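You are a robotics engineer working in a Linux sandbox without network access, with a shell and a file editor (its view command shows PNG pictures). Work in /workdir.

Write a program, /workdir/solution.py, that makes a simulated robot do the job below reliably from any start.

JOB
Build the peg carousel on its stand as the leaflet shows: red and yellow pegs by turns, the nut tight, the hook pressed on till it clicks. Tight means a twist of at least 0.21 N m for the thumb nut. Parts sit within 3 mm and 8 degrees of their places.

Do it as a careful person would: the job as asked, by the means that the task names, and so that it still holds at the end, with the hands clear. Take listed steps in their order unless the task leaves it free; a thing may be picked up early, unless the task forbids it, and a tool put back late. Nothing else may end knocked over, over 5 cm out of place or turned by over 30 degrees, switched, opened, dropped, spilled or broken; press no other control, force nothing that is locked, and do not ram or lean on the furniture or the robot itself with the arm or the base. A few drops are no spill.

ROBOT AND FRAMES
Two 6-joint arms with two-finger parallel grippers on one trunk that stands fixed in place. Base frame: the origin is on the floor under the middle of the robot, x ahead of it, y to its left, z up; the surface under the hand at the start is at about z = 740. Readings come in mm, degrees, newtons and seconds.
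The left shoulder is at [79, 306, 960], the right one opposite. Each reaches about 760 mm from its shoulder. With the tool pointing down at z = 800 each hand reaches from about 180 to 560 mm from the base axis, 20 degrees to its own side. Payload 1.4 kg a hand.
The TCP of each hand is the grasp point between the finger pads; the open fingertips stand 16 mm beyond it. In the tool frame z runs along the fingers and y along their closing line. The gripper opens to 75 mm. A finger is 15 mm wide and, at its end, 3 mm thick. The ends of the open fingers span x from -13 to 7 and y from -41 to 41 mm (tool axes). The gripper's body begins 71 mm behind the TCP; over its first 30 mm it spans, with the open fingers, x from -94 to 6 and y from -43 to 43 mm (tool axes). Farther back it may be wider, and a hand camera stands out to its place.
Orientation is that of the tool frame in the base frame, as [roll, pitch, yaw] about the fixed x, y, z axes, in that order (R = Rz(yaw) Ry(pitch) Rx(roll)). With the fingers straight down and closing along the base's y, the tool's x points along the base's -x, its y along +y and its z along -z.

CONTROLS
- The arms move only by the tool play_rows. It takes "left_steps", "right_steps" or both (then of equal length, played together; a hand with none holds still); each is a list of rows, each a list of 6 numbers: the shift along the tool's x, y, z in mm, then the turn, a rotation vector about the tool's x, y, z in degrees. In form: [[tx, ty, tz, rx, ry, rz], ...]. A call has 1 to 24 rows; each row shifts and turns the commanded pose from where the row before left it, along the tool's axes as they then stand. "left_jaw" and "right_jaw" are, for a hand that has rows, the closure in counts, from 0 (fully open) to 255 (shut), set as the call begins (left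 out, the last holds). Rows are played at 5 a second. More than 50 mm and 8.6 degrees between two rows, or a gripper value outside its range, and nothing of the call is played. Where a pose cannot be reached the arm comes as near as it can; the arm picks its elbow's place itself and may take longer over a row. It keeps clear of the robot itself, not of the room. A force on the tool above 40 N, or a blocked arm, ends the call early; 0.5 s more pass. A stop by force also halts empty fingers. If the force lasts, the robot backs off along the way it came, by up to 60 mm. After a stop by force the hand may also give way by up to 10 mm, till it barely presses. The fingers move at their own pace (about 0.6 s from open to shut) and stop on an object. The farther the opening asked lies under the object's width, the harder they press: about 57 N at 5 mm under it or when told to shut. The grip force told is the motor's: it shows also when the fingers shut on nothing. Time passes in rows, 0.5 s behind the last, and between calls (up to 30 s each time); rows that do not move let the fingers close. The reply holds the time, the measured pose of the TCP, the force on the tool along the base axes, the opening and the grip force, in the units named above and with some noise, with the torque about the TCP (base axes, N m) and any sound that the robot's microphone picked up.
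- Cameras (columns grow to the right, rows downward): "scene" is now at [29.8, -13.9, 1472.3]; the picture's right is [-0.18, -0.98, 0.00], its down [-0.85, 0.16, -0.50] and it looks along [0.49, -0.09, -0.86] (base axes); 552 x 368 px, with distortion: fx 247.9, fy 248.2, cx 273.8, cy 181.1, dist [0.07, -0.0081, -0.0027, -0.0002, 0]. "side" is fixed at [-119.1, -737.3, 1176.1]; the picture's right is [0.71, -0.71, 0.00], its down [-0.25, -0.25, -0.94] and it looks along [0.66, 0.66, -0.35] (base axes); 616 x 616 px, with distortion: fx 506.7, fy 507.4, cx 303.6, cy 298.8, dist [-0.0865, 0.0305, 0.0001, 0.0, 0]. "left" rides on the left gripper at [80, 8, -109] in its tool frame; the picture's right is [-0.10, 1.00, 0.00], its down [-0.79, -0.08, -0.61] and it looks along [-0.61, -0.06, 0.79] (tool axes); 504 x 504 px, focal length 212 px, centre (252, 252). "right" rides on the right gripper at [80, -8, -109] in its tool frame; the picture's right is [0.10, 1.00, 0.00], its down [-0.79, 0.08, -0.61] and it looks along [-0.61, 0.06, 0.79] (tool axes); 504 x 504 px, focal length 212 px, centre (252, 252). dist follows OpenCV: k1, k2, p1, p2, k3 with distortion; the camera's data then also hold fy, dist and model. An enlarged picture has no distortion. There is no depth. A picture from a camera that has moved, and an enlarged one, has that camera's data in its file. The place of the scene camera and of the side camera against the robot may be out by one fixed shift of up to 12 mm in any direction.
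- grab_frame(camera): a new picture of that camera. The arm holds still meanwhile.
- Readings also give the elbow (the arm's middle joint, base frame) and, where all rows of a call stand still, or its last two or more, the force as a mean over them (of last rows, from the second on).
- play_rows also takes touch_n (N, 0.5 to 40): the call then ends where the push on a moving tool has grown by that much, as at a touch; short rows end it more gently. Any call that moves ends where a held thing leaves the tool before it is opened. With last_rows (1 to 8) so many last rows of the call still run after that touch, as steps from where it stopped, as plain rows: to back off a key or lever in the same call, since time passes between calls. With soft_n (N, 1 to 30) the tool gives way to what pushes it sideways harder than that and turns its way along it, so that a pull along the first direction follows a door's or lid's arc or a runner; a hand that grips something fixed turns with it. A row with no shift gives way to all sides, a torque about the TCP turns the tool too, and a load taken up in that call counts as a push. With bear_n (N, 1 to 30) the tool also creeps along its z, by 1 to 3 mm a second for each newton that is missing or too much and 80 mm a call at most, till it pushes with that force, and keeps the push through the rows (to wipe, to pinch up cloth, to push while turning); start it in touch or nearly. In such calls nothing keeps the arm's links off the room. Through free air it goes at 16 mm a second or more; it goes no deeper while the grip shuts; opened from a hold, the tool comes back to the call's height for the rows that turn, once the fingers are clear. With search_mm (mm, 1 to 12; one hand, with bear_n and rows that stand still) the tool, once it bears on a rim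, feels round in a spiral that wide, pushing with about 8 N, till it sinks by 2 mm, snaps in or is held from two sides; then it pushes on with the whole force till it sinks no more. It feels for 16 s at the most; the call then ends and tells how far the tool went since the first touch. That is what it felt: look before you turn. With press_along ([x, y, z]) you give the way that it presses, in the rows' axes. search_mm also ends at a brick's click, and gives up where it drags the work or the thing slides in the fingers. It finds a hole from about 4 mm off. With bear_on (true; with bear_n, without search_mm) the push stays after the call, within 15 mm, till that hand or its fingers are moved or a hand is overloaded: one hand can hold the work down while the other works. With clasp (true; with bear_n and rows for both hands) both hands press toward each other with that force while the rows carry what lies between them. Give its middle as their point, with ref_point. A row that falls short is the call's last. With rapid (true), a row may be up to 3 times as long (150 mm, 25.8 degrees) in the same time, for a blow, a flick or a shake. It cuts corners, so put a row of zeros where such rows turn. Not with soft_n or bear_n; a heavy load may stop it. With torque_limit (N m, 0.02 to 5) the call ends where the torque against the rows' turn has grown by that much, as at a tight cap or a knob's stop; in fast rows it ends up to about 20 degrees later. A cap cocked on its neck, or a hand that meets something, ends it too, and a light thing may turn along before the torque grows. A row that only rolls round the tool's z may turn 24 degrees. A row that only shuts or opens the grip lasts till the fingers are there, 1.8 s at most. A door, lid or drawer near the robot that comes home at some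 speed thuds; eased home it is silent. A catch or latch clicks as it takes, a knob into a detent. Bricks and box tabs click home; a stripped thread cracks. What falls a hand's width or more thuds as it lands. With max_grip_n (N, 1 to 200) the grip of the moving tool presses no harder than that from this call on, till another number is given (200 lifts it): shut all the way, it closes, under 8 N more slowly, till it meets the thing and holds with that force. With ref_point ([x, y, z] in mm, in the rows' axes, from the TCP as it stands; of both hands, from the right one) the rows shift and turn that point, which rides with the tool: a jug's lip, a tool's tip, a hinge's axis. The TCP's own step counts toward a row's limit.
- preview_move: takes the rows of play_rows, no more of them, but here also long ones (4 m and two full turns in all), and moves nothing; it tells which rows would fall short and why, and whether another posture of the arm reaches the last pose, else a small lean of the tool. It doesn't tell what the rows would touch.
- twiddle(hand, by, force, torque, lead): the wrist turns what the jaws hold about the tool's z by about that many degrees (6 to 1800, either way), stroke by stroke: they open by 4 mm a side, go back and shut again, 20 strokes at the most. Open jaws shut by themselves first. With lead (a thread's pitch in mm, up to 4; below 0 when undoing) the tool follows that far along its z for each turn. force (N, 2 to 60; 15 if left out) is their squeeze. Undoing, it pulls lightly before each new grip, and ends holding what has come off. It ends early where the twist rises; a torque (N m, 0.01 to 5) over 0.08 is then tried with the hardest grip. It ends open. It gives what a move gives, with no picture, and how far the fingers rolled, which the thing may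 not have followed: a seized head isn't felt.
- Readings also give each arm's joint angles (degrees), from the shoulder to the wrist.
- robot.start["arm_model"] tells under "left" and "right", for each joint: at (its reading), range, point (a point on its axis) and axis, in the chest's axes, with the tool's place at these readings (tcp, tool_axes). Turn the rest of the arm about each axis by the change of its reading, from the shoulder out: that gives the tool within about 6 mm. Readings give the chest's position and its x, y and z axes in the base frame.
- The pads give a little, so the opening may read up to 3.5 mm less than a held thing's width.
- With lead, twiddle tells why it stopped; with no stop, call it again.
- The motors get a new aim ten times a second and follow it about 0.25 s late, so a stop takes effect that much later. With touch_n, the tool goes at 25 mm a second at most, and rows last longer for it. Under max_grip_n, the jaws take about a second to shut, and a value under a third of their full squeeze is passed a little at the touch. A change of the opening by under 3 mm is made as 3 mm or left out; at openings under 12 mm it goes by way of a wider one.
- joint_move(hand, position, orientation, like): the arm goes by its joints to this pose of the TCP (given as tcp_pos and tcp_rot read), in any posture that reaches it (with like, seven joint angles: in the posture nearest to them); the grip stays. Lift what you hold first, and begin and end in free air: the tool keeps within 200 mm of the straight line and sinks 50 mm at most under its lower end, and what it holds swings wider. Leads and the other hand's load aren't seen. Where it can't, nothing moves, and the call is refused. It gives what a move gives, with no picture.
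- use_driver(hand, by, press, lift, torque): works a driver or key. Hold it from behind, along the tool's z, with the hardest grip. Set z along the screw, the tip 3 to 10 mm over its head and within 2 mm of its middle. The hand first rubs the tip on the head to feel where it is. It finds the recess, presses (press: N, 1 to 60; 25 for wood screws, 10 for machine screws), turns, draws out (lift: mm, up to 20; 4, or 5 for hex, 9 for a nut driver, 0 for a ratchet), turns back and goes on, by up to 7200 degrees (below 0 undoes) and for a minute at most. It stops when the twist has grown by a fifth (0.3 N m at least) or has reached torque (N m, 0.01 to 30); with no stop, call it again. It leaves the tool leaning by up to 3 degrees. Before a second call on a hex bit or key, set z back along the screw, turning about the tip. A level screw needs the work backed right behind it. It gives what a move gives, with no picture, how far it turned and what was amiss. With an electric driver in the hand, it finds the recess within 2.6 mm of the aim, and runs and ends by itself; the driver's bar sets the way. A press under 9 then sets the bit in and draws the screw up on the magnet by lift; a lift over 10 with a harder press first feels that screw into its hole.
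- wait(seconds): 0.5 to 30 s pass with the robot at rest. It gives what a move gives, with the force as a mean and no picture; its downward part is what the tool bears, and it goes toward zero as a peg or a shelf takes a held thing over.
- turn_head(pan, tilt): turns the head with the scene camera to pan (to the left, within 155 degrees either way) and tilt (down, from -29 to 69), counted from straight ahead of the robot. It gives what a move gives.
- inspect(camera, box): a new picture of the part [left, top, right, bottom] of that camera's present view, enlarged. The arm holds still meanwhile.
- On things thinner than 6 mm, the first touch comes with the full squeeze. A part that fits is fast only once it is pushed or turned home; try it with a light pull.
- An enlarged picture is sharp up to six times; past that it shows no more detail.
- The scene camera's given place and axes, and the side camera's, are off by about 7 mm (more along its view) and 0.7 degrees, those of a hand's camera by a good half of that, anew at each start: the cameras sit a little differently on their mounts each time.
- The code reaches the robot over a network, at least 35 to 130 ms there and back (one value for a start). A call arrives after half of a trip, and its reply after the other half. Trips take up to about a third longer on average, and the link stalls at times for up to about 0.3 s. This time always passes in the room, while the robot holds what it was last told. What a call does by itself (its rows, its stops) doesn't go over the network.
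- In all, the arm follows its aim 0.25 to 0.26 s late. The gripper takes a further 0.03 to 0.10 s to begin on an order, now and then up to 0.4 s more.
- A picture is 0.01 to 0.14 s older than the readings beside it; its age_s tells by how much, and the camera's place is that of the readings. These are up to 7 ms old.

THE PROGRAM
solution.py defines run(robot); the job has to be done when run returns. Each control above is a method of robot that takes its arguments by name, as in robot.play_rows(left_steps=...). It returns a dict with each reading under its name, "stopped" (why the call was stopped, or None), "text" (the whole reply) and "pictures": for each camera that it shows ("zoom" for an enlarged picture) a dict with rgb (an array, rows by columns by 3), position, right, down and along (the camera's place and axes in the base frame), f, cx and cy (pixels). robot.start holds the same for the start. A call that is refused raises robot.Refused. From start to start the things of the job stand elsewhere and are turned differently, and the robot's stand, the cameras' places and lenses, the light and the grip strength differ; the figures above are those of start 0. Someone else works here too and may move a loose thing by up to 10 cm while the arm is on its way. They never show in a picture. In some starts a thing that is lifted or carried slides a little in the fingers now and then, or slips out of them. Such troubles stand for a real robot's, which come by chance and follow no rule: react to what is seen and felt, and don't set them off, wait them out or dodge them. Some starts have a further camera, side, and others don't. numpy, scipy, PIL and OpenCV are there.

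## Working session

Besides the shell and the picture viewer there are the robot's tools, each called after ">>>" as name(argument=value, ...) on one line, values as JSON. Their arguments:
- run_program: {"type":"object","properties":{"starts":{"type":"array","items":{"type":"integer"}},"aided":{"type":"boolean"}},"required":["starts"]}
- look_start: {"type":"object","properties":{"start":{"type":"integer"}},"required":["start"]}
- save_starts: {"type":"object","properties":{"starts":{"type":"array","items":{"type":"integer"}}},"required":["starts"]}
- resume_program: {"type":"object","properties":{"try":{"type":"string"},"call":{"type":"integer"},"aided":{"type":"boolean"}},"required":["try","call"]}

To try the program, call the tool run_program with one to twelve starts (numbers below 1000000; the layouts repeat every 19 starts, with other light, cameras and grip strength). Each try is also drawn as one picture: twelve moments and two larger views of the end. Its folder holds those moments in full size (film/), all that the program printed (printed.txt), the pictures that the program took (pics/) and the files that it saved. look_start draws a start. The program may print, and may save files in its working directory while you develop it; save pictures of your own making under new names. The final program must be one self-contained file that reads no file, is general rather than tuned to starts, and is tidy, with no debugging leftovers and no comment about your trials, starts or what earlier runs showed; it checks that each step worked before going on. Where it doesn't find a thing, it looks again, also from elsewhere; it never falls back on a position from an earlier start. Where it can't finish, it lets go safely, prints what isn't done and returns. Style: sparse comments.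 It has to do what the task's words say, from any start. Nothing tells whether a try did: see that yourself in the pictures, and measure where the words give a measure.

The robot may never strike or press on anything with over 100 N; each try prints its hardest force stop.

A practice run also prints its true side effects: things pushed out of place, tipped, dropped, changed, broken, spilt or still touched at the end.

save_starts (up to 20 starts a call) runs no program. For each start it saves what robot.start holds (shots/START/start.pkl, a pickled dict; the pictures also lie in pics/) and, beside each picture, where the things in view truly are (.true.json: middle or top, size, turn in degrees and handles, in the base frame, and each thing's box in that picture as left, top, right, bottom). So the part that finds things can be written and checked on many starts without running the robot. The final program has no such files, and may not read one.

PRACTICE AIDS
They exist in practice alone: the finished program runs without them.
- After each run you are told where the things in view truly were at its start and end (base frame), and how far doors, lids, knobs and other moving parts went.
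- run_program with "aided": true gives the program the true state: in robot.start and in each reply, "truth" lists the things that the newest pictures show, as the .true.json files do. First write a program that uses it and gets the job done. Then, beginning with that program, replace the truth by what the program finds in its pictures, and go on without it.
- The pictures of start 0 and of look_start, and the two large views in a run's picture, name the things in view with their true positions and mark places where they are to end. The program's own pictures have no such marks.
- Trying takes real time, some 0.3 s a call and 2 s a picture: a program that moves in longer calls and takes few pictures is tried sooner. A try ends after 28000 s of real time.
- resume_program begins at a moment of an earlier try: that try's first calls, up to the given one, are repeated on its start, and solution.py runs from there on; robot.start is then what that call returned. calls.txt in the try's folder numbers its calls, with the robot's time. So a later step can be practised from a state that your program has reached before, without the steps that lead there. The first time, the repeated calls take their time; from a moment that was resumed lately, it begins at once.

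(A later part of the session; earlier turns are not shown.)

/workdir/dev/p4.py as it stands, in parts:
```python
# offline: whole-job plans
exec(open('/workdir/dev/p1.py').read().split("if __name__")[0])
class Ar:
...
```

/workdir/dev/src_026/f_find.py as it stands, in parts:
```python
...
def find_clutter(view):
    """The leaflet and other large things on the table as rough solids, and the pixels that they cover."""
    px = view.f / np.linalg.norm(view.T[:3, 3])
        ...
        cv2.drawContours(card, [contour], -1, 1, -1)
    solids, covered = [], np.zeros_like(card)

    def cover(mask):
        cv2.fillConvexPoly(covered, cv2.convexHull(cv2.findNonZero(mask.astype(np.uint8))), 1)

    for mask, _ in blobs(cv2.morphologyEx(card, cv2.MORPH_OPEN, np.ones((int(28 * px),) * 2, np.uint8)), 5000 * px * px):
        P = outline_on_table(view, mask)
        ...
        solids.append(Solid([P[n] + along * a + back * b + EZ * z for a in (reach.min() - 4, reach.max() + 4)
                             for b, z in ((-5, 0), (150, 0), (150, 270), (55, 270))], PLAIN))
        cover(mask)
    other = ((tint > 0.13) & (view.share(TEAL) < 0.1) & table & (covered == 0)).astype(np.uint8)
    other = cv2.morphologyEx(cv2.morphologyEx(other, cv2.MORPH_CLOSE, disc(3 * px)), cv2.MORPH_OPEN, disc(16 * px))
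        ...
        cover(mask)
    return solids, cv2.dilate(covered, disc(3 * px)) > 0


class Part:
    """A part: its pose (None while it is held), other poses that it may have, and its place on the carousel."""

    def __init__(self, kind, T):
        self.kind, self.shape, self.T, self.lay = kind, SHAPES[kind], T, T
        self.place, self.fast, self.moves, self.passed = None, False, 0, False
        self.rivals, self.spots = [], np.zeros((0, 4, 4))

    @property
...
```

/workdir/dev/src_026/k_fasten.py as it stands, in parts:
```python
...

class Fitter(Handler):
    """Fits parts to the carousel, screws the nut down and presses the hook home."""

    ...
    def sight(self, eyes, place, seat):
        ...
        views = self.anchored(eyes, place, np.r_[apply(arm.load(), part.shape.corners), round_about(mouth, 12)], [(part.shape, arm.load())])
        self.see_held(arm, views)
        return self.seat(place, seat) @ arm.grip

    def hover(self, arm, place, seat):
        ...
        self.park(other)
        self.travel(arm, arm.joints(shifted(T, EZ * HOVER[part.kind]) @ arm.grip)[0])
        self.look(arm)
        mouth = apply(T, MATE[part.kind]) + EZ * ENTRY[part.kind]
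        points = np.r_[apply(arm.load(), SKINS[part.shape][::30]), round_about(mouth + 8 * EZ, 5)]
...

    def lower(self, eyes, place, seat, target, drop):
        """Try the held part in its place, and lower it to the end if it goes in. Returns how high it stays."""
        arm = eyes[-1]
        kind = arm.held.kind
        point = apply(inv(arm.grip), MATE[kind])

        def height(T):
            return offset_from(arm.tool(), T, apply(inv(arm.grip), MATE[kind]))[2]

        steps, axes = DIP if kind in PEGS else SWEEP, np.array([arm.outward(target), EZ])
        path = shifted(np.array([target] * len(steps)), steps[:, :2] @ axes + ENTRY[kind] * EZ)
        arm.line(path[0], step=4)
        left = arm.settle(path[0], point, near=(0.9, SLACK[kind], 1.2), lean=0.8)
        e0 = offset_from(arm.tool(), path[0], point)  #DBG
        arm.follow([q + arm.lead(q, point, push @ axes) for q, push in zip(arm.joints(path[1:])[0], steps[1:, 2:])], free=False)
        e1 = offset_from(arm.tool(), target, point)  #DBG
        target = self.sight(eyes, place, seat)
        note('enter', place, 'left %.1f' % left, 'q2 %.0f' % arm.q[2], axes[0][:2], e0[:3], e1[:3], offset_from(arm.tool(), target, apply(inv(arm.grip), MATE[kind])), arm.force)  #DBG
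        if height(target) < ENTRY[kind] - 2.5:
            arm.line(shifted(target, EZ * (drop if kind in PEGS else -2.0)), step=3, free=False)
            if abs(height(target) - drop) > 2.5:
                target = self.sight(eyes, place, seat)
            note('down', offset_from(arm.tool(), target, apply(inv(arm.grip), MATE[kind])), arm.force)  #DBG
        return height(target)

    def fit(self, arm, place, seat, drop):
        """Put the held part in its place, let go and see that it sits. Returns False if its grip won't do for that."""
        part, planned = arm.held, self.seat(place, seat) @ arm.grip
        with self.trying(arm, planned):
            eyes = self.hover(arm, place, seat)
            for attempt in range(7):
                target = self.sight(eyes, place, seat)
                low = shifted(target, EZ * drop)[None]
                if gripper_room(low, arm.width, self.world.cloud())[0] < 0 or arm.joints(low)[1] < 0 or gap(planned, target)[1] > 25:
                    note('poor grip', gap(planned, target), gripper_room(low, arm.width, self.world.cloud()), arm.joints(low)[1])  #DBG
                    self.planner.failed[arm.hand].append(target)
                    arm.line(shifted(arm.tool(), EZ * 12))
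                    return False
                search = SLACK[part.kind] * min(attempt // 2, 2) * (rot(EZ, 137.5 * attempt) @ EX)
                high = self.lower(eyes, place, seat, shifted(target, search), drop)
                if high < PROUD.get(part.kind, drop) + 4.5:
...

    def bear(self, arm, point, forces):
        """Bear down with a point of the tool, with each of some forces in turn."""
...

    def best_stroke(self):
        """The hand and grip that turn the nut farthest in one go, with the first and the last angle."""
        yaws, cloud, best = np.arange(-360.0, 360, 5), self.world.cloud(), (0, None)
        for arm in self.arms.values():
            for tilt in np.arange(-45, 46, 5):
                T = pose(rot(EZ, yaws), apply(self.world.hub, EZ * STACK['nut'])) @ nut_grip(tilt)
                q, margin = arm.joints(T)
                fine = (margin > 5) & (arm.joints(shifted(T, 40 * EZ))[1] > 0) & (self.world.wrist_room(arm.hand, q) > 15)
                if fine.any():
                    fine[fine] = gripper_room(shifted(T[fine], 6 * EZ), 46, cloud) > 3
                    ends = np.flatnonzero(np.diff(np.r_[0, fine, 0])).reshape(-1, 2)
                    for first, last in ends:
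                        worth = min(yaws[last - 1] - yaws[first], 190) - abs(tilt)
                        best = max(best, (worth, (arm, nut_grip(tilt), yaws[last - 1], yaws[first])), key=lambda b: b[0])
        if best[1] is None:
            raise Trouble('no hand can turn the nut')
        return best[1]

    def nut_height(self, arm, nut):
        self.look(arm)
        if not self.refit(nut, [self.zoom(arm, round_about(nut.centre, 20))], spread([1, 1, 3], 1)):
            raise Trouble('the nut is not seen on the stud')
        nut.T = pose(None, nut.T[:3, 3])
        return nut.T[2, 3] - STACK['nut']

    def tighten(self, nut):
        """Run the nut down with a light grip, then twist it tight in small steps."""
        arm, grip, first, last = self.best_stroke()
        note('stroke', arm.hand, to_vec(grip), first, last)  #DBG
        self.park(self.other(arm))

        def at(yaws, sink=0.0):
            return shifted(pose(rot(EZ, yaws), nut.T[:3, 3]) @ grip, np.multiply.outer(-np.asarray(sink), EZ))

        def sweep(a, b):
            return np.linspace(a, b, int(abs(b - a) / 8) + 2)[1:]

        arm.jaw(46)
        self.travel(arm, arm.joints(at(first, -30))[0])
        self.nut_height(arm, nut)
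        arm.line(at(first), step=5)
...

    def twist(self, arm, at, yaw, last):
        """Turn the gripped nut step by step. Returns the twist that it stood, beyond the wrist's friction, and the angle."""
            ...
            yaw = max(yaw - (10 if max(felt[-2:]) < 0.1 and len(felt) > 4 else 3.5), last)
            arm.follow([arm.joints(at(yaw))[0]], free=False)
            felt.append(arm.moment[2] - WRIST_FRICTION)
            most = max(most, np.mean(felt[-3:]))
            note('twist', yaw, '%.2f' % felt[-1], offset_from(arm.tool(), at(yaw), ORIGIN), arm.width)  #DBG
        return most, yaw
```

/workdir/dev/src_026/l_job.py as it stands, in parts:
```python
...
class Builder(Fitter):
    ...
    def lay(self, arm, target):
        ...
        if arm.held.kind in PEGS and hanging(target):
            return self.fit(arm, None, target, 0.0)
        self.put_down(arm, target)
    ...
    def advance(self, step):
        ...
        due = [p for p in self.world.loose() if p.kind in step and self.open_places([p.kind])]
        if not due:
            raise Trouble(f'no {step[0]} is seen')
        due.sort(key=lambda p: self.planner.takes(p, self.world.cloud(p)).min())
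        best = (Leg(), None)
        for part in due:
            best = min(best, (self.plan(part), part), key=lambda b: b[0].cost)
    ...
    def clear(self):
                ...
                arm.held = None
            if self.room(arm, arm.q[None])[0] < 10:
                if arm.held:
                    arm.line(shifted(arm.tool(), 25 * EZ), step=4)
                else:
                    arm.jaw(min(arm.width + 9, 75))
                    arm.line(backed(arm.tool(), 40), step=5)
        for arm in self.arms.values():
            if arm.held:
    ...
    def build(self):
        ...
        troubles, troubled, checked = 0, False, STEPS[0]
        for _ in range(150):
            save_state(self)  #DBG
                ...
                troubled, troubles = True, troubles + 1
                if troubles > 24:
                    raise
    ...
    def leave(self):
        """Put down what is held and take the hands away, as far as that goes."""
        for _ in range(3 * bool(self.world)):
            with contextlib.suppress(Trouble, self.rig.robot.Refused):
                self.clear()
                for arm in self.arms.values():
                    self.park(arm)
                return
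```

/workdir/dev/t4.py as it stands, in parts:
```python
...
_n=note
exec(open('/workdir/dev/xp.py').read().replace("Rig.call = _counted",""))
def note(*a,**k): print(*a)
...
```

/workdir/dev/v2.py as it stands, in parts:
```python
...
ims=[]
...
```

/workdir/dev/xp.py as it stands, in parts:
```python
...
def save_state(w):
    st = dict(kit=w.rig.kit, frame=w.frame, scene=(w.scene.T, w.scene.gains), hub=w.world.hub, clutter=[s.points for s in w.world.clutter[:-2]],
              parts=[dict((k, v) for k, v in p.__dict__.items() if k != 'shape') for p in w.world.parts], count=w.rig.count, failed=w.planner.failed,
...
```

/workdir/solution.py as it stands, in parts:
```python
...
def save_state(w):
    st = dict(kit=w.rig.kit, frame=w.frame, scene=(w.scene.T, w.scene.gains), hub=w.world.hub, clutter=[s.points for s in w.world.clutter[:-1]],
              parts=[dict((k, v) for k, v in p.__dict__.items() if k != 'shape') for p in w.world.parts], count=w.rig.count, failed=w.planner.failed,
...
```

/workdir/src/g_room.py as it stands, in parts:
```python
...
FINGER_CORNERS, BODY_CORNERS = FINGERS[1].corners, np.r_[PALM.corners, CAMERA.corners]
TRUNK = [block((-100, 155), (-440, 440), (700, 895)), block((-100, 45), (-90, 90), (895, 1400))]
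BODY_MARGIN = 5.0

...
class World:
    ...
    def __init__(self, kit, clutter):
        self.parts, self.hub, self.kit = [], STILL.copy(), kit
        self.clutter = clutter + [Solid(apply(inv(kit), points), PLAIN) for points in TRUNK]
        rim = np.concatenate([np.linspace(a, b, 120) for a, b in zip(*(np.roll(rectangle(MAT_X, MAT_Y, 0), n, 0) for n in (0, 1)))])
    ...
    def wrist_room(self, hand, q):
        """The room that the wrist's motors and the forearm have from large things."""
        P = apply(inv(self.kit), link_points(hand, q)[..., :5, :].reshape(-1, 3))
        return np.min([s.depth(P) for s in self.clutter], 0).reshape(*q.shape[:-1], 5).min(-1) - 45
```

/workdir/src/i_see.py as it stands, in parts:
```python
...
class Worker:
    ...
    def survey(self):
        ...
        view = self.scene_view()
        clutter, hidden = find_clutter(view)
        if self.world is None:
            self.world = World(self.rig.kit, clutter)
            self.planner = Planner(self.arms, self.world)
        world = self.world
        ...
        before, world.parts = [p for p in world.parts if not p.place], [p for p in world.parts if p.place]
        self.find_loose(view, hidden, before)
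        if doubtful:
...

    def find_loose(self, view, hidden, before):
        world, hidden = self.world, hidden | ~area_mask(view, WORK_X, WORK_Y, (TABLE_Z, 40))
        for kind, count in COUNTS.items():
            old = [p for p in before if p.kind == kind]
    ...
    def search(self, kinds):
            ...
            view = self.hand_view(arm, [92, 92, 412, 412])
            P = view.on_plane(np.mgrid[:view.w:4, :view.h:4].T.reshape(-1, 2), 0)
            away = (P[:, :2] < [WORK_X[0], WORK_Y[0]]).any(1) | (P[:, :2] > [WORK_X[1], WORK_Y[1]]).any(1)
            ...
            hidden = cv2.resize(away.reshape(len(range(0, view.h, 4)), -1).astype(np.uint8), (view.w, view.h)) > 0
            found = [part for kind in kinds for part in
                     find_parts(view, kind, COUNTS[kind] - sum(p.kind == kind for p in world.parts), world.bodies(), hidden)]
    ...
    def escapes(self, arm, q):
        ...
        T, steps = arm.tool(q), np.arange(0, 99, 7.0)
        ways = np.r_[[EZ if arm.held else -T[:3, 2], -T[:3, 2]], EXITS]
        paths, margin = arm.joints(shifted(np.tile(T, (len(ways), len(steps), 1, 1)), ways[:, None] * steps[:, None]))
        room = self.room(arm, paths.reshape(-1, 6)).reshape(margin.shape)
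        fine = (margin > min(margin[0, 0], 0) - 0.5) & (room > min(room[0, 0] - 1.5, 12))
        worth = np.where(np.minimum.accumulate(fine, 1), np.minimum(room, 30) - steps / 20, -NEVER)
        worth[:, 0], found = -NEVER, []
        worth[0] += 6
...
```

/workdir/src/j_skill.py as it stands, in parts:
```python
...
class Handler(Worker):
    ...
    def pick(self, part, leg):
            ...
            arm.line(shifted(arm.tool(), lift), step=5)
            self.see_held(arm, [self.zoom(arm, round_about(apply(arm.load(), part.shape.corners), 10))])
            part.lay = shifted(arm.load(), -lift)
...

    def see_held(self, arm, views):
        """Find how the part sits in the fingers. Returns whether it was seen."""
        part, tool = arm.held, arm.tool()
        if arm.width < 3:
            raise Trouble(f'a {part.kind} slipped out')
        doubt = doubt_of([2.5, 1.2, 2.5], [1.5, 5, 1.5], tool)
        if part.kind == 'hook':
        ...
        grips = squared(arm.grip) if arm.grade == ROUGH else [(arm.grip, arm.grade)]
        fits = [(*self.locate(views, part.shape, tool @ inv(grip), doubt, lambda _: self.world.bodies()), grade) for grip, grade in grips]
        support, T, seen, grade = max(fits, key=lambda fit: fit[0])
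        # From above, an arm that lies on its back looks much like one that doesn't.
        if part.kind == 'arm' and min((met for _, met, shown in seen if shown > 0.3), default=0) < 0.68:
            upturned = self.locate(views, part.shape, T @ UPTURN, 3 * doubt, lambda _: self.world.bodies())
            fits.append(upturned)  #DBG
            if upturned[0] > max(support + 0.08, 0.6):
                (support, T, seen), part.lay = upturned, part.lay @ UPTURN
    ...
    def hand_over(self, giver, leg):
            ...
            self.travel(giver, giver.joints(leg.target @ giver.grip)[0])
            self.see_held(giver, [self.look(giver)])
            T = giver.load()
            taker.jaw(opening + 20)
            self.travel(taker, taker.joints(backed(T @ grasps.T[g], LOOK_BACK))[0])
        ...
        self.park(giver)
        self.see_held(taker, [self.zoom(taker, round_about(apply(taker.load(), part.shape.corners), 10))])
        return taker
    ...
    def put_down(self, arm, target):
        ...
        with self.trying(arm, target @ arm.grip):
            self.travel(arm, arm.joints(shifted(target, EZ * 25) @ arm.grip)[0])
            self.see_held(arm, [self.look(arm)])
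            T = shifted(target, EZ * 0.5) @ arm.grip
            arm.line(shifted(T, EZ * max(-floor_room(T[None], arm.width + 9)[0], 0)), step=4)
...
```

```bash
cd /workdir; export OMP_NUM_THREADS=1; cat > /tmp/ed.py <<'E'
exec(open('/workdir/dev/sub.py').read())
F='src/j_skill.py'
sub(F,'''        fits = [(*self.locate(views, part.shape, tool @ inv(grip), doubt, lambda _: self.world.bodies()), grade) for grip, grade in grips]
        support, T, seen, grade = max(fits, key=lambda fit: fit[0])
        # From above, an arm that lies on its back looks much like one that doesn't.
        if part.kind == 'arm' and min((met for _, met, shown in seen if shown > 0.3), default=0) < 0.68:
            upturned = self.locate(views, part.shape, T @ UPTURN, 3 * doubt, lambda _: self.world.bodies())
            fits.append(upturned)  #DBG
''','''
        def near(T, scale):
            return self.locate(views, part.shape, T, scale * doubt, lambda _: self.world.bodies())

        fits = [(*near(tool @ inv(grip), 1), grade) for grip, grade in grips]
        support, T, seen, grade = max(fits, key=lambda fit: fit[0])
        if support < 0.58:
            slid = near(T, 8)
            fits.append(slid)  #DBG
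            if slid[0] > support + 0.08:
                support, T, seen = slid
        # From above, an arm that lies on its back looks much like one that doesn't.
        if part.kind == 'arm' and min((met for _, met, shown in seen if shown > 0.3), default=0) < 0.68:
            upturned = near(T @ UPTURN, 3)
            fits.append(upturned)  #DBG
''')
sub(F,'''    def see_held(self, arm, views):
        """Find how the part sits in the fingers. Returns whether it was seen."""
        part, tool = arm.held, arm.tool()
        if arm.width < 3:
            raise Trouble(f'a {part.kind} slipped out')
''','''    def see_held(self, arm, views=None):
        """Find how the part sits in the fingers. Returns whether it was seen."""
        part, tool = arm.held, arm.tool()
        if arm.width < 3:
            raise Trouble(f'a {part.kind} slipped out')
        views = views or [self.zoom(arm, round_about(apply(arm.load(), part.shape.corners), 12))]
''')
sub(F,'''self.see_held(arm, [self.zoom(arm, round_about(apply(arm.load(), part.shape.corners), 10))])''','''self.see_held(arm)''')
sub(F,'''self.see_held(taker, [self.zoom(taker, round_about(apply(taker.load(), part.shape.corners), 10))])''','''self.see_held(taker)''')
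sub(F,'''            self.see_held(giver, [self.look(giver)])
''','''            self.look(giver)
            self.see_held(giver)
''')
sub(F,'''            self.travel(arm, arm.joints(shifted(target, EZ * 25) @ arm.grip)[0])
            self.see_held(arm, [self.look(arm)])
''','''            self.travel(arm, arm.joints(shifted(target, EZ * 30) @ arm.grip)[0])
            self.look(arm)
            self.see_held(arm)
''')
F='src/k_fasten.py'
sub(F,'''        self.see_held(arm, views)
        return''','''        if not self.see_held(arm, views):
            raise Trouble(f'a {part.kind} is not seen in the fingers')
        return''')
sub(F,'''        self.travel(arm, arm.joints(shifted(T, EZ * HOVER[part.kind]) @ arm.grip)[0])
        self.look(arm)
''','''        q, margin = arm.joints(shifted(np.array([T] * 3), np.c_[HOVER[part.kind] + np.array([20, 10, 0])] * EZ) @ arm.grip)
        self.travel(arm, q[np.r_[margin[:2] > 1, True].argmax()])
        self.see_held(arm)
        q, margin = arm.joints(shifted(T, EZ * HOVER[part.kind]) @ arm.grip)
        if margin > 0 and self.room(arm, q[None])[0] > 2:
            arm.line(arm.tool(q))
        self.look(arm)
''')
s=open('/workdir/'+F).read()
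a,b=s.index('    def lower('),s.index('    def bear(')
s=s[:a]+'''    def lower(self, eyes, place, seat, target, drop):
        """Try the held part in its place, and lower it to the end if it goes in. Returns whether it did, and its height."""
        arm = eyes[-1]
        kind = arm.held.kind

        def off(T):
            return offset_from(arm.tool(), T, apply(inv(arm.grip), MATE[kind]))[:3]

        point, steps, axes = apply(inv(arm.grip), MATE[kind]), DIP if kind in PEGS else SWEEP, np.array([arm.outward(target), EZ])
        path = shifted(np.array([target] * len(steps)), steps[:, :2] @ axes + ENTRY[kind] * EZ)
        arm.line(path[0], step=4)
        left = arm.settle(path[0], point, near=(0.9, SLACK[kind], 1.2), lean=0.8)
        e0 = offset_from(arm.tool(), path[0], point)  #DBG
        if left > 6:
            note('held back', e0)  #DBG
            return False, off(target)[2]
        arm.follow([q + arm.lead(q, point, push @ axes) for q, push in zip(arm.joints(path[1:])[0], steps[1:, 2:])], free=False)
        e1 = offset_from(arm.tool(), target, point)  #DBG
        target = self.sight(eyes, place, seat)
        note('enter', place, 'left %.1f' % left, 'q2 %.0f' % arm.q[2], axes[0][:2], e0[:3], e1[:3], offset_from(arm.tool(), target, apply(inv(arm.grip), MATE[kind])), arm.force)  #DBG
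        if off(target)[2] > ENTRY[kind] - 2.5 or np.hypot(*off(target)[:2]) > 6:
            return False, off(target)[2]
        arm.line(shifted(target, EZ * (drop if kind in PEGS else -2.0)), step=3, free=False)
        if abs(off(target)[2] - drop) > 2.5:
            target = self.sight(eyes, place, seat)
        note('down', offset_from(arm.tool(), target, apply(inv(arm.grip), MATE[kind])), arm.force)  #DBG
        return off(target)[2] < PROUD.get(kind, drop) + 4.5 and np.hypot(*off(target)[:2]) < 6, off(target)[2]

    def fit(self, arm, place, seat, drop):
        """Put the held part in its place, let go and see that it sits. Returns False if its grip won't do for that."""
        part, planned = arm.held, self.seat(place, seat) @ arm.grip
        with self.trying(arm, planned):
            eyes = self.hover(arm, place, seat)
            for attempt in range(7):
                target = self.sight(eyes, place, seat)
                low = shifted(target, EZ * drop)[None]
                if gripper_room(low, arm.width, self.world.cloud())[0] < 0 or arm.joints(low)[1] < 0 or gap(planned, target)[1] > 25:
                    note('poor grip', gap(planned, target), gripper_room(low, arm.width, self.world.cloud()), arm.joints(low)[1])  #DBG
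                    self.planner.failed[arm.hand].append(target)
                    arm.line(shifted(arm.tool(), EZ * 12))
                    return False
                search = SLACK[part.kind] * min(attempt // 2, 2) * (rot(EZ, 137.5 * attempt) @ EX)
                entered, high = self.lower(eyes, place, seat, shifted(target, search), drop)
                if entered:
                    break
                arm.line(shifted(arm.tool(), EZ * (ENTRY[part.kind] + 5 - min(high, ENTRY[part.kind]))), step=2)
            else:
                raise Trouble(f'a {part.kind} does not go in')
            if part.kind == 'hook':
                part.fast = self.press_home(arm)
            self.release(arm, shifted(self.seat(place, seat), EZ * high * (part.kind == 'nut')), place)
            if not self.sits(part, eyes):
                raise Trouble(f'a {part.kind} does not sit')
        return True

'''+s[b:]
a,b=s.index('    def best_stroke('),s.index('    def twist(')
s=s[:a]+'''    def best_stroke(self):
        """The hand and grip that turn the nut farthest in one go, with the first and the last angle."""
        yaws, cloud, best = np.arange(-360.0, 360, 5), self.world.cloud(), (-NEVER, None)
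        for arm in self.arms.values():
            for tilt in np.arange(-45, 46, 5):
                T = pose(rot(EZ, yaws), apply(self.world.hub, EZ * STACK['nut'])) @ nut_grip(tilt)
                q, margin = arm.joints(T)
                fine = (margin > 5) & (arm.joints(shifted(T, 40 * EZ))[1] > 0) & (self.world.wrist_room(arm.hand, q) > 15)
                if fine.any():
                    fine[fine] = gripper_room(shifted(T[fine], 6 * EZ), 46, cloud) > 3
                for first, last in np.flatnonzero(np.diff(np.r_[0, fine, 0])).reshape(-1, 2):
                    failures = sum(unlike(T[first:last], X).min() < 0.5 for X in self.planner.failed[arm.hand])
                    worth = min(yaws[last - 1] - yaws[first], 190) - abs(tilt) - 2 * max(50 - q[last - 1, 2], 0) - 40 * failures
                    if last - first > 6:
                        best = max(best, (worth, (arm, nut_grip(tilt), yaws[last - 1], yaws[first])), key=lambda b: b[0])
        if best[1] is None:
            raise Trouble('no hand can turn the nut')
        return best[1]

    def see_nut(self, arm, nut):
        """Find how high the nut is on the stud. Returns whether it was seen."""
        self.look(arm)
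        seen = self.refit(nut, [self.zoom(arm, round_about(nut.centre, 20))], spread([1, 1, 3], 1))
        nut.T = pose(None, nut.T[:3, 3])
        return seen

    def tighten(self, nut):
        """Run the nut down with a light grip, then twist it tight in small steps."""
        arm, grip, first, last = self.best_stroke()
        note('stroke', arm.hand, to_vec(grip), first, last)  #DBG

        def at(yaws, sink=0.0):
            return shifted(pose(rot(EZ, yaws), nut.T[:3, 3]) @ grip, np.multiply.outer(-np.asarray(sink), EZ))

        self.park(self.other(arm))
        with self.trying(arm, at(first)):
            arm.jaw(46)
            self.travel(arm, arm.joints(at(first, -30))[0])
            self.see_nut(arm, nut)
            arm.line(at(first), step=5)
            force, before, unseen, stiff = 40, np.inf, 0, False
            for _ in range(60):
                unseen = 0 if self.see_nut(arm, nut) else unseen + 1
                left = nut.T[2, 3] - STACK['nut']
                firm, before = stiff or left < 1.0 or (left < 1.8 and before - left < 0.15), left
                if unseen > 2 or not any(arm.settle(at(first), near=(1.0, 1.0, 0.7), lean=1.0) < most for most in (1.5, 2.5, 3.5)):
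                    raise Trouble('the fingers do not get round the nut')
                e0 = offset_from(arm.tool(), at(first), ORIGIN)  #DBG
                arm.jaw(0, force if firm else 10)
                note('regrip', 'gap %.2f' % left, firm, e0, offset_from(arm.tool(), at(first), ORIGIN), arm.width, arm.squeeze)  #DBG
                if firm:
                    twist, end = self.twist(arm, at, first, last)
                    force = min(force + 10, 80) if twist > 0.12 else force
                else:
                    twist, (stiff, end) = 0, self.spin(arm, at, first, max(last, first - (left - 0.4) / PITCH * 360))
                arm.jaw(46)
                if twist >= TWIST:
                    arm.line(shifted(arm.tool(), 30 * EZ), step=6)
                    for part in self.world.parts:
                        part.fast |= bool(part.place)
                    return
                nut.T = shifted(nut.T, -EZ * min((first - end) / 360 * PITCH, max(left, 0)))
                arm.follow(arm.joints(at(angles(end, first), -1.0))[0])
            raise Trouble('the nut does not get tight')

    def spin(self, arm, at, first, last):
        """Turn the lightly gripped nut in one go. Returns whether it was too stiff for that, and the angle reached."""
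        yaws = angles(first, last)
        path = arm.joints(at(yaws, (first - yaws) / 360 * PITCH))[0]
        try:
            arm.follow([q + arm.lead(q, ORIGIN, -2.0 * EZ) for q in path], free=False)
        except Trouble:
            return True, yaws[np.abs(path - arm.q).sum(1).argmin()]
        note('turned', first - last, offset_from(arm.tool(), at(last), ORIGIN), arm.force, arm.moment, arm.width)  #DBG
        return False, last

'''+s[b:]
s=s.replace('''class Fitter(Handler):''','''def angles(first, last):
    return np.linspace(first, last, int(abs(last - first) / 8) + 2)[1:]


class Fitter(Handler):''')
s=s.replace('''            arm.follow([arm.joints(at(yaw))[0]], free=False)
''','''            try:
                arm.follow([arm.joints(at(yaw))[0]], free=False)
            except Trouble:
                return max(most, 0.15), yaw
''')
open('/workdir/'+F,'w').write(s)

F='src/l_job.py'
sub(F,'''            return self.fit(arm, None, target, 0.0)''','''            drop = target[2, 3] - RACK_TOP
            return self.fit(arm, None, shifted(target, -drop * EZ), drop)''')
sub(F,'''        if not due:
            raise Trouble(f'no {step[0]} is seen')
''','''        if not due:
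            if not self.search([kind for kind in step if self.open_places([kind])]):
                raise Trouble(f'no {step[0]} is seen')
            return
''')
sub(F,'''            if self.room(arm, arm.q[None])[0] < 10:
                if arm.held:
                    arm.line(shifted(arm.tool(), 25 * EZ), step=4)
                else:
                    arm.jaw(min(arm.width + 9, 75))
                    arm.line(backed(arm.tool(), 40), step=5)
''','''            if self.room(arm, arm.q[None])[0] < 10:
                if arm.squeeze > 2 and not arm.held:
                    arm.jaw(min(arm.width + 12, 75))
                for path in self.escapes(arm, arm.q)[:1]:
                    with contextlib.suppress(Trouble):
                        arm.follow(path[1:])
''')
sub(F,'for _ in range(150):','for _ in range(200):')
sub(F,'troubles > 24','troubles > 36')
sub(F,'''        for _ in range(3 * bool(self.world)):
            with contextlib.suppress(Trouble, self.rig.robot.Refused):
                self.clear()
                for arm in self.arms.values():
                    self.park(arm)
                return
''','''        for _ in range(3 * bool(self.world)):
            with contextlib.suppress(Trouble, self.rig.robot.Refused):
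                self.clear()
        for arm in self.arms.values():
            with contextlib.suppress(Trouble, self.rig.robot.Refused):
                if arm.held:
                    self.set_down(arm)
                if self.world:
                    self.park(arm)

    def set_down(self, arm):
        """Lower the held part onto whatever is under it and let go."""
        arm.line(shifted(arm.tool(), -EZ * apply(arm.load(), arm.held.shape.corners)[:, 2].min()), step=4, free=False, touch_n=8)
        self.release(arm, arm.load())
''')
E
python3 /tmp/ed.py; cat dev/p4.py; grep -B12 "no arm is seen" runs/026_start9/out.txt | head -14 | cut -c1-220
```

```text
# offline: whole-job plans
exec(open('/workdir/dev/p1.py').read().split("if __name__")[0])
class Ar:
    def __init__(s,h): s.hand=h;s.held=None
class Sim(Builder):
    def __init__(s,n): s.world,s.planner=world(n);s.arms={h:Ar(h) for h in HANDS};s.log=[]
    def pick(s,part,leg):
        a=s.arms[leg.hand];G=GRASPS[part.kind];a.grip,a.width,a.grade=G.T[leg.g],G.width[leg.g]-1.5,G.grade[leg.g]
        s.log.append(f' |{part.kind[:3]}{leg.hand[0].upper()}{leg.cost:.1f}'+'?'*int(a.grade==ROUGH))
        if a.grade==ROUGH: a.grip,a.grade=squared(a.grip)[int(abs(a.grip[2,1])>.707)];a.width=11
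        part.lay=part.T@G.T[leg.g]@inv(a.grip);a.held=part;part.T=None;part.passed=False;part.moves+=1;return True
    def hand_over(s,a,leg):
        b=s.arms[OTHER[a.hand]];G=GRASPS[a.held.kind];g=leg.detail;b.grip,b.width,b.grade=G.T[g],G.width[g]-1.5,G.grade[g];b.held,a.held=a.held,None;s.log.append('P');b.held.passed=True;return b
    def put_down(s,a,T):
        p=a.held;a.held=None;p.passed=False;s.log.append('S' if steady(p.kind,T) else 's')
        if not steady(p.kind,T):
            r=max((X for X,_ in RESTS[p.kind]),key=lambda X:X[2,:3]@T[2,:3]);R=swing(T[:3,:3]@r[2,:3],EZ)@T[:3,:3];X=resting(p.kind,R);T=shifted(X,(apply(T,p.shape.centre)-apply(X,p.shape.centre))*[1,1,0])
        p.T=p.lay=T
    def fit(s,a,place,seat,drop): p=a.held;p.T=p.lay=s.seat(place,seat);p.place=place;p.passed=False;p.fast=p.kind=='hook';a.held=None;s.log.append('F%d'%(place[1]//30) if place else 'H');return True
    def tighten(s,p):
        p.fast=True
    def survey(s): pass
    def slide(s,p,h,T,d): p.T=p.lay=shifted(p.T,d);p.moves+=1;s.log.append(f' |DRAG{p.kind}')
if __name__=='__main__':
  for n in map(int,sys.argv[1:] or range(19)):
    s=Sim(n);t=time.time()
    try:
        for _ in range(34):
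            if not s.step(): break
            s.advance(s.step())
    except Trouble as e: s.log.append(' TROUBLE %s'%e)
    print(n,'%.0fs'%(time.time()-t),''.join(s.log),flush=True)
567 944s grip width 0.0 of 16.2 [ 3.96 -2.83  6.7   1.47 -1.35  0.65] 
569 948s TROUBLE the fingers missed a part 
569 948s STATE 569 real 1871 
569 948s travel left 33 -40.2 [ 95. -10. 105.  80.   0.   0.] 
578 956s hub [ 0.57 -0.15  0.   -0.   -0.    0.45] [  0.92   0.51 135.  ] 
578 956s shows ('arm', 30) 0.7 px [  0.89   0.16 160.  ] 
578 956s shows ('arm', 330) 1.6 px [  0.87   0.17 158.  ] 
578 956s shows ('arm', 90) 1.3 px [  0.94   0.15 176.  ] 
578 956s shows ('arm', 210) 1.1 px [  0.95   0.15 189.  ] 
578 956s shows ('arm', 270) 2.0 px [  0.93   0.13 174.  ] 
578 956s survey [('cover', [119.0, -295.0, 7.0], 0), ('hook', [-128.0, -126.0, 9.0], 0), ('red', [-11.0, -282.0, 31.0], 0), ('red', [-15.0, -344.0, 32.0], 0), ('red', [-124.0, -211.0, 37.0], 0), ('yellow', [-155.0, -372.
578 956s STATE 578 real 1894 
578 956s TROUBLE no arm is seen 
578 956s STATE 578 real 1895 
```

```bash
cd /workdir; export OMP_NUM_THREADS=1; cat dev/p1.py | head -24; grep -h "^578 .*survey" runs/026_start9/out.txt | grep -o "\[v.*"; (timeout 560 python3 dev/p4.py 0 3 7 9 17 > /tmp/p4a.txt 2>&1 &) ; cat > /tmp/a.py <<'E'
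exec(open('/workdir/dev/t4.py').read().split("if __name__")[0])
import glob
for d,n in (('runs/026_start6',259),('runs/026_start17',363),('runs/026_start17',758),('runs/026_start3',1087),('runs/026_start5',261),('runs/026_start15',220)):
    w=loaded(d,n)
    for arm in w.arms.values():
        if np.abs(arm.q-PARK[arm.hand]).max()>4:
            t=time.time();r0=w.room(arm,arm.q[None])[0];e=w.escapes(arm,arm.q);t1=time.time()
            s,p=w.route(arm,PARK[arm.hand])
            print(d,n,arm.hand,arm.held and arm.held.kind,'room %.1f'%r0,[(arm.tool(x[-1])[:3,3]-arm.tool()[:3,3]).round().tolist() for x in e],'way %.1f route %.1f'%(w.way(arm,arm.q,PARK[arm.hand])[0],s),len(p),'%.1f %.1f'%(t1-t,time.time()-t1))
E
python3 /tmp/a.py
```

```text
import time;t=time.time()
exec(open('/workdir/dev/lib.py').read());print('load',time.time()-t,{k:len(g.T) for k,g in GRASPS.items()},{k:len(SKINS[s]) for k,s in SHAPES.items()},len(SKINS[STAND]))
class FA:
    def __init__(s,h,K): s.h=h;s.K=K
    def joints(s,T): return ik(s.h,s.K@T)
def world(s):
    K,parts,cl=pickle.load(open('/workdir/dev/worlds.pkl','rb'))[s];K=pose(None,[*HUBS[s],749])
    w=World(K,[Solid(c,PLAIN) for c in cl]);w.parts=[Part(*p[:2]) for p in parts]
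    class R: arms={h:FA(h,K) for h in HANDS}
    return w,Planner(R.arms,w)
NO=np.zeros((0,4))
if __name__=='__main__':
  for s in map(int,sys.argv[1:]):
    w,P=world(s);out=[];t=time.time();G={}
    for p in w.parts:
        c=P.costs(p,p.T[None],30,ghosts=NO)[0]+GRASPS[p.kind].cost
        if p.kind not in G: G[p.kind]=np.array([P.costs(p,X[:1] if p.kind in('cover','nut') and 0 else X,HOVER[p.kind]).min(0) for X in PLACES[p.kind].values()])
        d=(G[p.kind]+c).min((1,2))
        out.append(f'{p.kind[:3]} {c.min():.1f}:'+','.join('%.0f'%x if x<99 else '-' for x in d))
    print(s,'%.1fs'%(time.time()-t),' | '.join(out))
[v183]
runs/026_start6 259 left arm room 22.7 [[0.0, 0.0, 7.0], [11.0, 0.0, 8.0]] way -8.7 route -8.7 38 0.3 0.0
runs/026_start17 363 left arm room 28.7 [[4.0, 0.0, 6.0], [-1.0, 3.0, 6.0]] way -14.7 route -14.7 22 0.2 0.0
runs/026_start17 758 left hook room 10.5 [] way 31.3 route 25.4 42 0.4 5.2
runs/026_start3 1087 left None room 4.7 [[11.0, -0.0, 8.0], [15.0, 15.0, 3.0]] way 2.9 route -1.4 46 0.1 0.9
runs/026_start5 261 left arm room 6.0 [[0.0, -0.0, 63.0], [-21.0, 9.0, 16.0]] way -0.5 route -0.5 24 0.2 0.1
runs/026_start5 261 right None room 20.7 [[3.0, -23.0, 26.0], [15.0, -15.0, 3.0]] way -6.7 route -6.7 38 0.0 0.0
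runs/026_start15 220 left arm room 10.0 [[-0.0, 0.0, 70.0], [0.0, 29.0, 20.0]] way -1.5 route -1.5 26 0.2 0.1
runs/026_start15 220 right None room 10.7 [[-3.0, -54.0, 33.0], [34.0, -34.0, 7.0]] way -1.5 route -1.5 43 0.0 0.0
```

```bash
cd /workdir; export OMP_NUM_THREADS=1; sed -n '/^7[3-5][0-9] /p' runs/026_start17/out.txt | cut -c1-170 | tail -16; cat > /tmp/a.py <<'E'
exec(open('/workdir/dev/t4.py').read().split("if __name__")[0])
w=loaded('runs/026_start17',758);arm=w.arms['left'];T=arm.tool();print(arm.q,T,arm.load(),arm.width,w.other(arm).q)
for way in (EZ,-T[:3,2],unit([0,1,1]),unit([1,0,1]),unit([0,1,.15]),unit([1,1,.15])):
    q,m=arm.joints(shifted(np.array([T]*8),np.arange(8)[:,None]*10*way));X=arm.tool(q);c=w.world.cloud()
    print(way,'m',m.round(),'g',gripper_room(X,arm.width,c).round(),'p',part_room('hook',X@inv(arm.grip),c).round(),'w',w.world.wrist_room('left',q).round())
E
python3 /tmp/a.py; cat /tmp/p4a.txt
```

```text
758 1321s travel left 34 14.7 [ 29.  25. 117.  29.   9.  42.] 
758 1321s TROUBLE no free way 
758 1321s STATE 758 real 2868 
758 1321s plan hook held aside left stop 2.8 cpu 0.5 
758 1321s travel left 35 15.9 [ 33.  19. 127.  19.  -2. -29.] 
758 1321s TROUBLE no free way 
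758 1321s STATE 758 real 2870 
758 1321s plan hook held aside left stop 2.7 cpu 0.5 
758 1321s travel left 37 16.8 [ 25.  31. 108.  27.  -7. -51.] 
758 1321s TROUBLE no free way 
758 1321s STATE 758 real 2872 
758 1321s plan hook held aside left stop 2.7 cpu 0.6 
758 1321s travel left 38 16.3 [ 63.  25. 118.  22.  -1. -25.] 
758 1321s TROUBLE no free way 
758 1321s Traceback (most recent call last):
758 1321s UNDONE ['3 x red not in place', '3 x yellow not in place', '1 x hook not in place'] 
[-21.68  48.45  76.    52.76  10.35  68.53] [[ -0.02   1.    -0.1   72.52]
 [  0.98  -0.    -0.19 -98.42]
 [ -0.19  -0.1   -0.98  48.3 ]
 [  0.     0.     0.     1.  ]] [[  -0.12   -0.37    0.92    1.17]
 [  -0.04    0.93    0.37 -120.88]
 [  -0.99    0.     -0.12   41.42]
 [   0.      0.      0.      1.  ]] 7.3 [-95.22 -10.77 105.24  80.35   0.18   0.24]
[0. 0. 1.] m [34. 33. 31. 29. 27. 25. 23. 21.] g [15. 17. 20. 94. 94. 94. 94. 94.] p [10.  1. -9. -9.  0.  9. 99. 99.] w [79. 81. 83. 86. 88. 90. 92. 95.]
[0.1  0.19 0.98] m [34. 32. 31. 29. 27. 25. 23. 21.] g [15. 15. 17. 20. 21. 22. 94. 94.] p [10.  1. -8. -8. -2.  7. 99. 99.] w [79. 80. 81. 82. 83. 85. 86. 87.]
[0.   0.71 0.71] m [34. 33. 32. 31. 30. 29. 28. 26.] g [15. 11.  9.  8.  8.  4.  2.  7.] p [10.  3. -3. -6. -7. -6. -2.  4.] w [79. 80. 81. 83. 84. 85. 87. 88.]
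[0.71 0.   0.71] m [34. 32. 29. 26. 23. 20. 17. 13.] g [15. 13. 12. 13. 14. 15. 16. 20.] p [10.  3.  2.  7. 12.  9.  7. 10.] w [79. 73. 68. 63. 57. 52. 47. 41.]
[0.   0.99 0.15] m [34. 34. 34. 34. 34. 34. 34. 34.] g [15.  8.  2. -0. -4. -4. -4. -3.] p [10.  1. -4. -6. -1. -1. -3. -7.] w [79. 79. 79. 79. 79. 79. 79. 79.]
[0.7  0.7  0.11] m [34. 33. 32. 30. 29. 27. 25. 24.] g [15.  7.  0. -4. -4. -4. -3. -3.] p [10.  7.  7.  4. -2. -2. -2. -3.] w [79. 72. 65. 58. 51. 44. 37. 30.]
```

```bash
cd /workdir; export OMP_NUM_THREADS=1; cat > /tmp/ed.py <<'E'
exec(open('/workdir/dev/sub.py').read())
F='src/i_see.py'
sub(F,'''-T[:3, 2]], EXITS]''','''-T[:3, 2]], EXITS, unit(COMPASS - 0.2 * EZ)]''')
sub(F,'''        fine = (margin > min(margin[0, 0], 0) - 0.5) & (room > min(room[0, 0] - 1.5, 12))
        worth = np.where(np.minimum.accumulate(fine, 1), np.minimum(room, 30) - steps / 20, -NEVER)
''','''        tightest = np.minimum.accumulate(np.where(margin > min(margin[0, 0], 0) - 0.5, room, -NEVER), 1)
        worth = np.minimum(room, 30) - steps / 20 - np.maximum(min(room[0, 0], 12) - tightest, 0)
        worth[tightest < min(room[0, 0] - 1.5, 4)] = -NEVER
''')
E
python3 /tmp/ed.py; cat > /tmp/a.py <<'E'
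exec(open('/workdir/dev/t4.py').read().split("if __name__")[0])
import glob
for d,n in (('runs/026_start17',758),('runs/026_start3',1087),('runs/026_start5',261),('runs/026_start15',220)):
    w=loaded(d,n)
    for arm in w.arms.values():
        if np.abs(arm.q-PARK[arm.hand]).max()>4:
            t=time.time();r0=w.room(arm,arm.q[None])[0];e=w.escapes(arm,arm.q);t1=time.time()
            s,p=w.route(arm,PARK[arm.hand])
            print(d,n,arm.hand,arm.held and arm.held.kind,'room %.1f'%r0,[(arm.tool(x[-1])[:3,3]-arm.tool()[:3,3]).round().tolist() for x in e],'way %.1f route %.1f'%(w.way(arm,arm.q,PARK[arm.hand])[0],s),len(p),'%.1f %.1f'%(t1-t,time.time()-t1))
E
python3 /tmp/a.py; python3 dev/v2.py 1 1100 9:26/183; cat /tmp/p4a.txt
```

```text
runs/026_start17 758 left hook room 10.5 [[32.0, -13.0, 5.0], [0.0, -48.0, 7.0]] way 31.3 route -19.7 45 0.5 2.2
runs/026_start3 1087 left None room 4.7 [[11.0, -0.0, 8.0], [14.0, -0.0, -3.0]] way 2.9 route -1.4 46 0.1 0.9
runs/026_start5 261 left arm room 6.0 [[0.0, -0.0, 63.0], [-21.0, 9.0, 16.0]] way -0.5 route -0.5 24 0.5 0.1
runs/026_start5 261 right None room 20.7 [[3.0, -23.0, 26.0], [15.0, -15.0, 3.0]] way -6.7 route -6.7 38 0.0 0.0
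runs/026_start15 220 left arm room 10.0 [[-0.0, 0.0, 70.0], [0.0, 29.0, 20.0]] way -1.5 route -1.5 26 0.4 0.1
runs/026_start15 220 right None room 10.7 [[-3.0, -54.0, 33.0], [16.0, -38.0, -8.0]] way -1.5 route -1.5 43 0.1 0.0
```

View /workdir/pics/m.png

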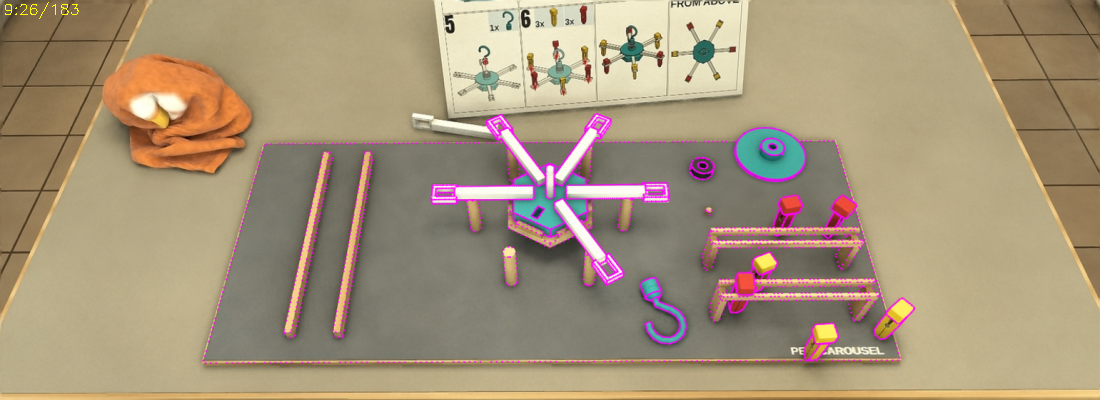

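```bash
cd /workdir; export OMP_NUM_THREADS=1; cat > /tmp/a.py <<'E'
exec(open('/workdir/dev/lib.py').read())
v,b=getview(rundir(9,26),183)
cl,hid=find_clutter(v);hid|=~area_mask(v,WORK_X,WORK_Y,(TABLE_Z,40))
px=v.pixel(np.array([176,128,0.]));u,w_=px.astype(int);print(px,hid[w_,u],v.share(WHITE)[w_-6:w_+7:2,u],v.image[w_-6:w_+7:2,u].tolist())
W=evidence(v,WHITE,hid)
for T in guesses(v,'arm',W,px)[:6]:
    f=judged(v,'arm',W,T,b);print(np.array(f[:3]),apply(f[3],SHAPES['arm'].centre),f[3][2,:3])
print([(p.centre,p.seen) for p in find_parts(v,'arm',1,b,hid)])
E
python3 /tmp/a.py; cat /tmp/p4a.txt
```

```text
[639.19 174.37] True [0. 0. 1. 1. 1. 1. 1.] [[78.76749420166016, 71.53173828125, 52.457298278808594], [100.41178131103516, 94.83403778076172, 74.95219421386719], [242.77969360351562, 239.75318908691406, 220.95684814453125], [253.05320739746094, 253.8677978515625, 233.83998107910156], [254.31834411621094, 253.98097229003906, 235.640869140625], [246.93946838378906, 244.99107360839844, 226.57418823242188], [191.07005310058594, 187.86773681640625, 167.48764038085938]]
[2492.      0.86    0.78] [37.67 89.21 16.59] [ 0.1  -0.01  1.  ]
[2011.37    0.81    0.6 ] [43.18 88.65 19.85] [ 0.26 -0.97  0.  ]
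[2116.57    0.77    0.74] [33.22 87.33 19.93] [ 0.24  0.97 -0.01]
[1748.      0.82    0.7 ] [40.08 86.3  21.53] [ 0.2   0.   -0.98]
[2058.13    0.78    0.66] [42.64 90.69  8.86] [ 0.05  1.   -0.01]
[1616.8     0.83    0.6 ] [48.84 90.85 10.94] [ 0.  0. -1.]
[]
```

```bash
cd /workdir; export OMP_NUM_THREADS=1; cat > /tmp/ed.py <<'E'
exec(open('/workdir/dev/sub.py').read())
F='src/f_find.py'
sub(F,'''as rough solids, and the pixels that they cover."""''','''as rough solids."""''')
sub(F,'''    solids, covered = [], np.zeros_like(card)

    def cover(mask):
        cv2.fillConvexPoly(covered, cv2.convexHull(cv2.findNonZero(mask.astype(np.uint8))), 1)

''','''    solids, covered = [], np.zeros_like(card)
''')
sub(F,'''(55, 270))], PLAIN))
        cover(mask)
''','''(55, 270))], PLAIN))
        cv2.fillConvexPoly(covered, cv2.convexHull(cv2.findNonZero(mask.astype(np.uint8))), 1)
''')
sub(F,'''        cover(mask)
    return solids, cv2.dilate(covered, disc(3 * px)) > 0
''','''    return solids


def out_of_bounds(view, clutter):
    """The pixels that show neither the work area nor what lies in it."""
    uv = np.mgrid[:view.w:3, :view.h:3].T
    P = np.array([view.on_plane(uv.reshape(-1, 2), z) for z in (TABLE_Z, 40)])
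    away = ((P[..., :2] < [WORK_X[0], WORK_Y[0]]) | (P[..., :2] > [WORK_X[1], WORK_Y[1]])).any(2).all(0)
    away |= view.blocked(apply(inv(view.T), P[0])) | np.any([s.hides(P[0], view.T[:3, 3], 2.0) for s in clutter], 0)
    return cv2.resize(away.reshape(uv.shape[:2]).astype(np.uint8), (view.w, view.h)) > 0
''')
F='src/g_room.py'
sub(F,'''TRUNK = [block((-100, 155), (-440, 440), (700, 895)), block((-100, 45), (-90, 90), (895, 1400))]
''','''PLATFORM, MAST = block((-100, 155), (-440, 440), (700, 895)), Solid(block((-100, 45), (-90, 90), (895, 1400)), PLAIN)
''')
sub(F,'''clutter + [Solid(apply(inv(kit), points), PLAIN) for points in TRUNK]''','''clutter + [Solid(apply(inv(kit), PLATFORM), PLAIN)]''')
sub(F,'''        P = apply(inv(self.kit), link_points(hand, q)[..., :5, :].reshape(-1, 3))
        return np.min([s.depth(P) for s in self.clutter], 0).reshape(*q.shape[:-1], 5).min(-1) - 45''','''        P = link_points(hand, q)[..., :5, :].reshape(-1, 3)
        room = [MAST.depth(P)] + [s.depth(apply(inv(self.kit), P)) for s in self.clutter]
        return np.min(room, 0).reshape(*q.shape[:-1], 5).min(-1) - 45''')
sub('dev/xp.py','w.world.clutter[:-2]','w.world.clutter[:-1]')
F='src/i_see.py'
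sub(F,'''        clutter, hidden = find_clutter(view)
        if self.world is None:
            self.world = World(self.rig.kit, clutter)
''','''        if self.world is None:
            self.world = World(self.rig.kit, find_clutter(view))
''')
sub(F,'self.find_loose(view, hidden, before)','self.find_loose(view, before)',0)
sub(F,'''    def find_loose(self, view, hidden, before):
        world, hidden = self.world, hidden | ~area_mask(view, WORK_X, WORK_Y, (TABLE_Z, 40))
''','''    def find_loose(self, view, before):
        world, hidden = self.world, out_of_bounds(view, self.world.clutter)
''')
s=open('/workdir/'+F).read()
a,b=s.index("            P = view.on_plane(np.mgrid"),s.index("            found = [part for kind")
open('/workdir/'+F,'w').write(s[:a]+"            hidden = out_of_bounds(view, world.clutter)\n"+s[b:])
E
python3 /tmp/ed.py; cat > /tmp/a.py <<'E'
exec(open('/workdir/dev/t4.py').read().split("if __name__")[0])
ims=[]
for s,n in ((9,578),(17,758),(3,1087),(15,220)):
    d=rundir(s,26);w=loaded(d,n)
    k=[int(l.split('[v')[-1][:3]) for l in open(d+'/out.txt') if ' survey ' in l][-1]
    v,b=getview(d,k);t=time.time();hid=out_of_bounds(v,w.world.clutter);print(time.time()-t)
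    if s==9: print([(p.centre,p.seen) for p in find_parts(v,'arm',1,b,hid)])
    im=v.rgb[...,::-1].copy();im[hid]//=2;ims.append(im)
mont(ims,2,'/workdir/pics/m.png',700,list('abcd'))
E
python3 /tmp/a.py; cat /tmp/p4a.txt
```

```text
0.046274423599243164
[(array([175.3 , 128.91,  -0.16]), (np.float32(0.38229096), np.float64(0.8012172730802839)))]
0.06143951416015625
0.05190157890319824
0.054862260818481445
load 4.479940891265869 {'arm': 9804, 'red': 1969, 'cover': 2565, 'nut': 4992, 'hook': 4932, 'yellow': 1969} {'arm': 586, 'red': 464, 'yellow': 464, 'cover': 978, 'nut': 247, 'hook': 739} 5303
0 75s  |yelR2.8H |redR3.3H |nutR4.4S |armL3.5S |armR1.2F1 |armL3.5S |armR1.4F11 |armL3.4S |armR0.9F9 |armL3.4F3 |armL2.5S |armR0.3F7 |armL3.1S |armR0.5F5 |covR1.8F0 |nutR2.2F0 |hooR1.5F0 |yelR0.5F7 |redR0.7F5 |yelR2.0F3 |yelR2.7F11 |redR1.4F9 |redR6.5PPPF1
```

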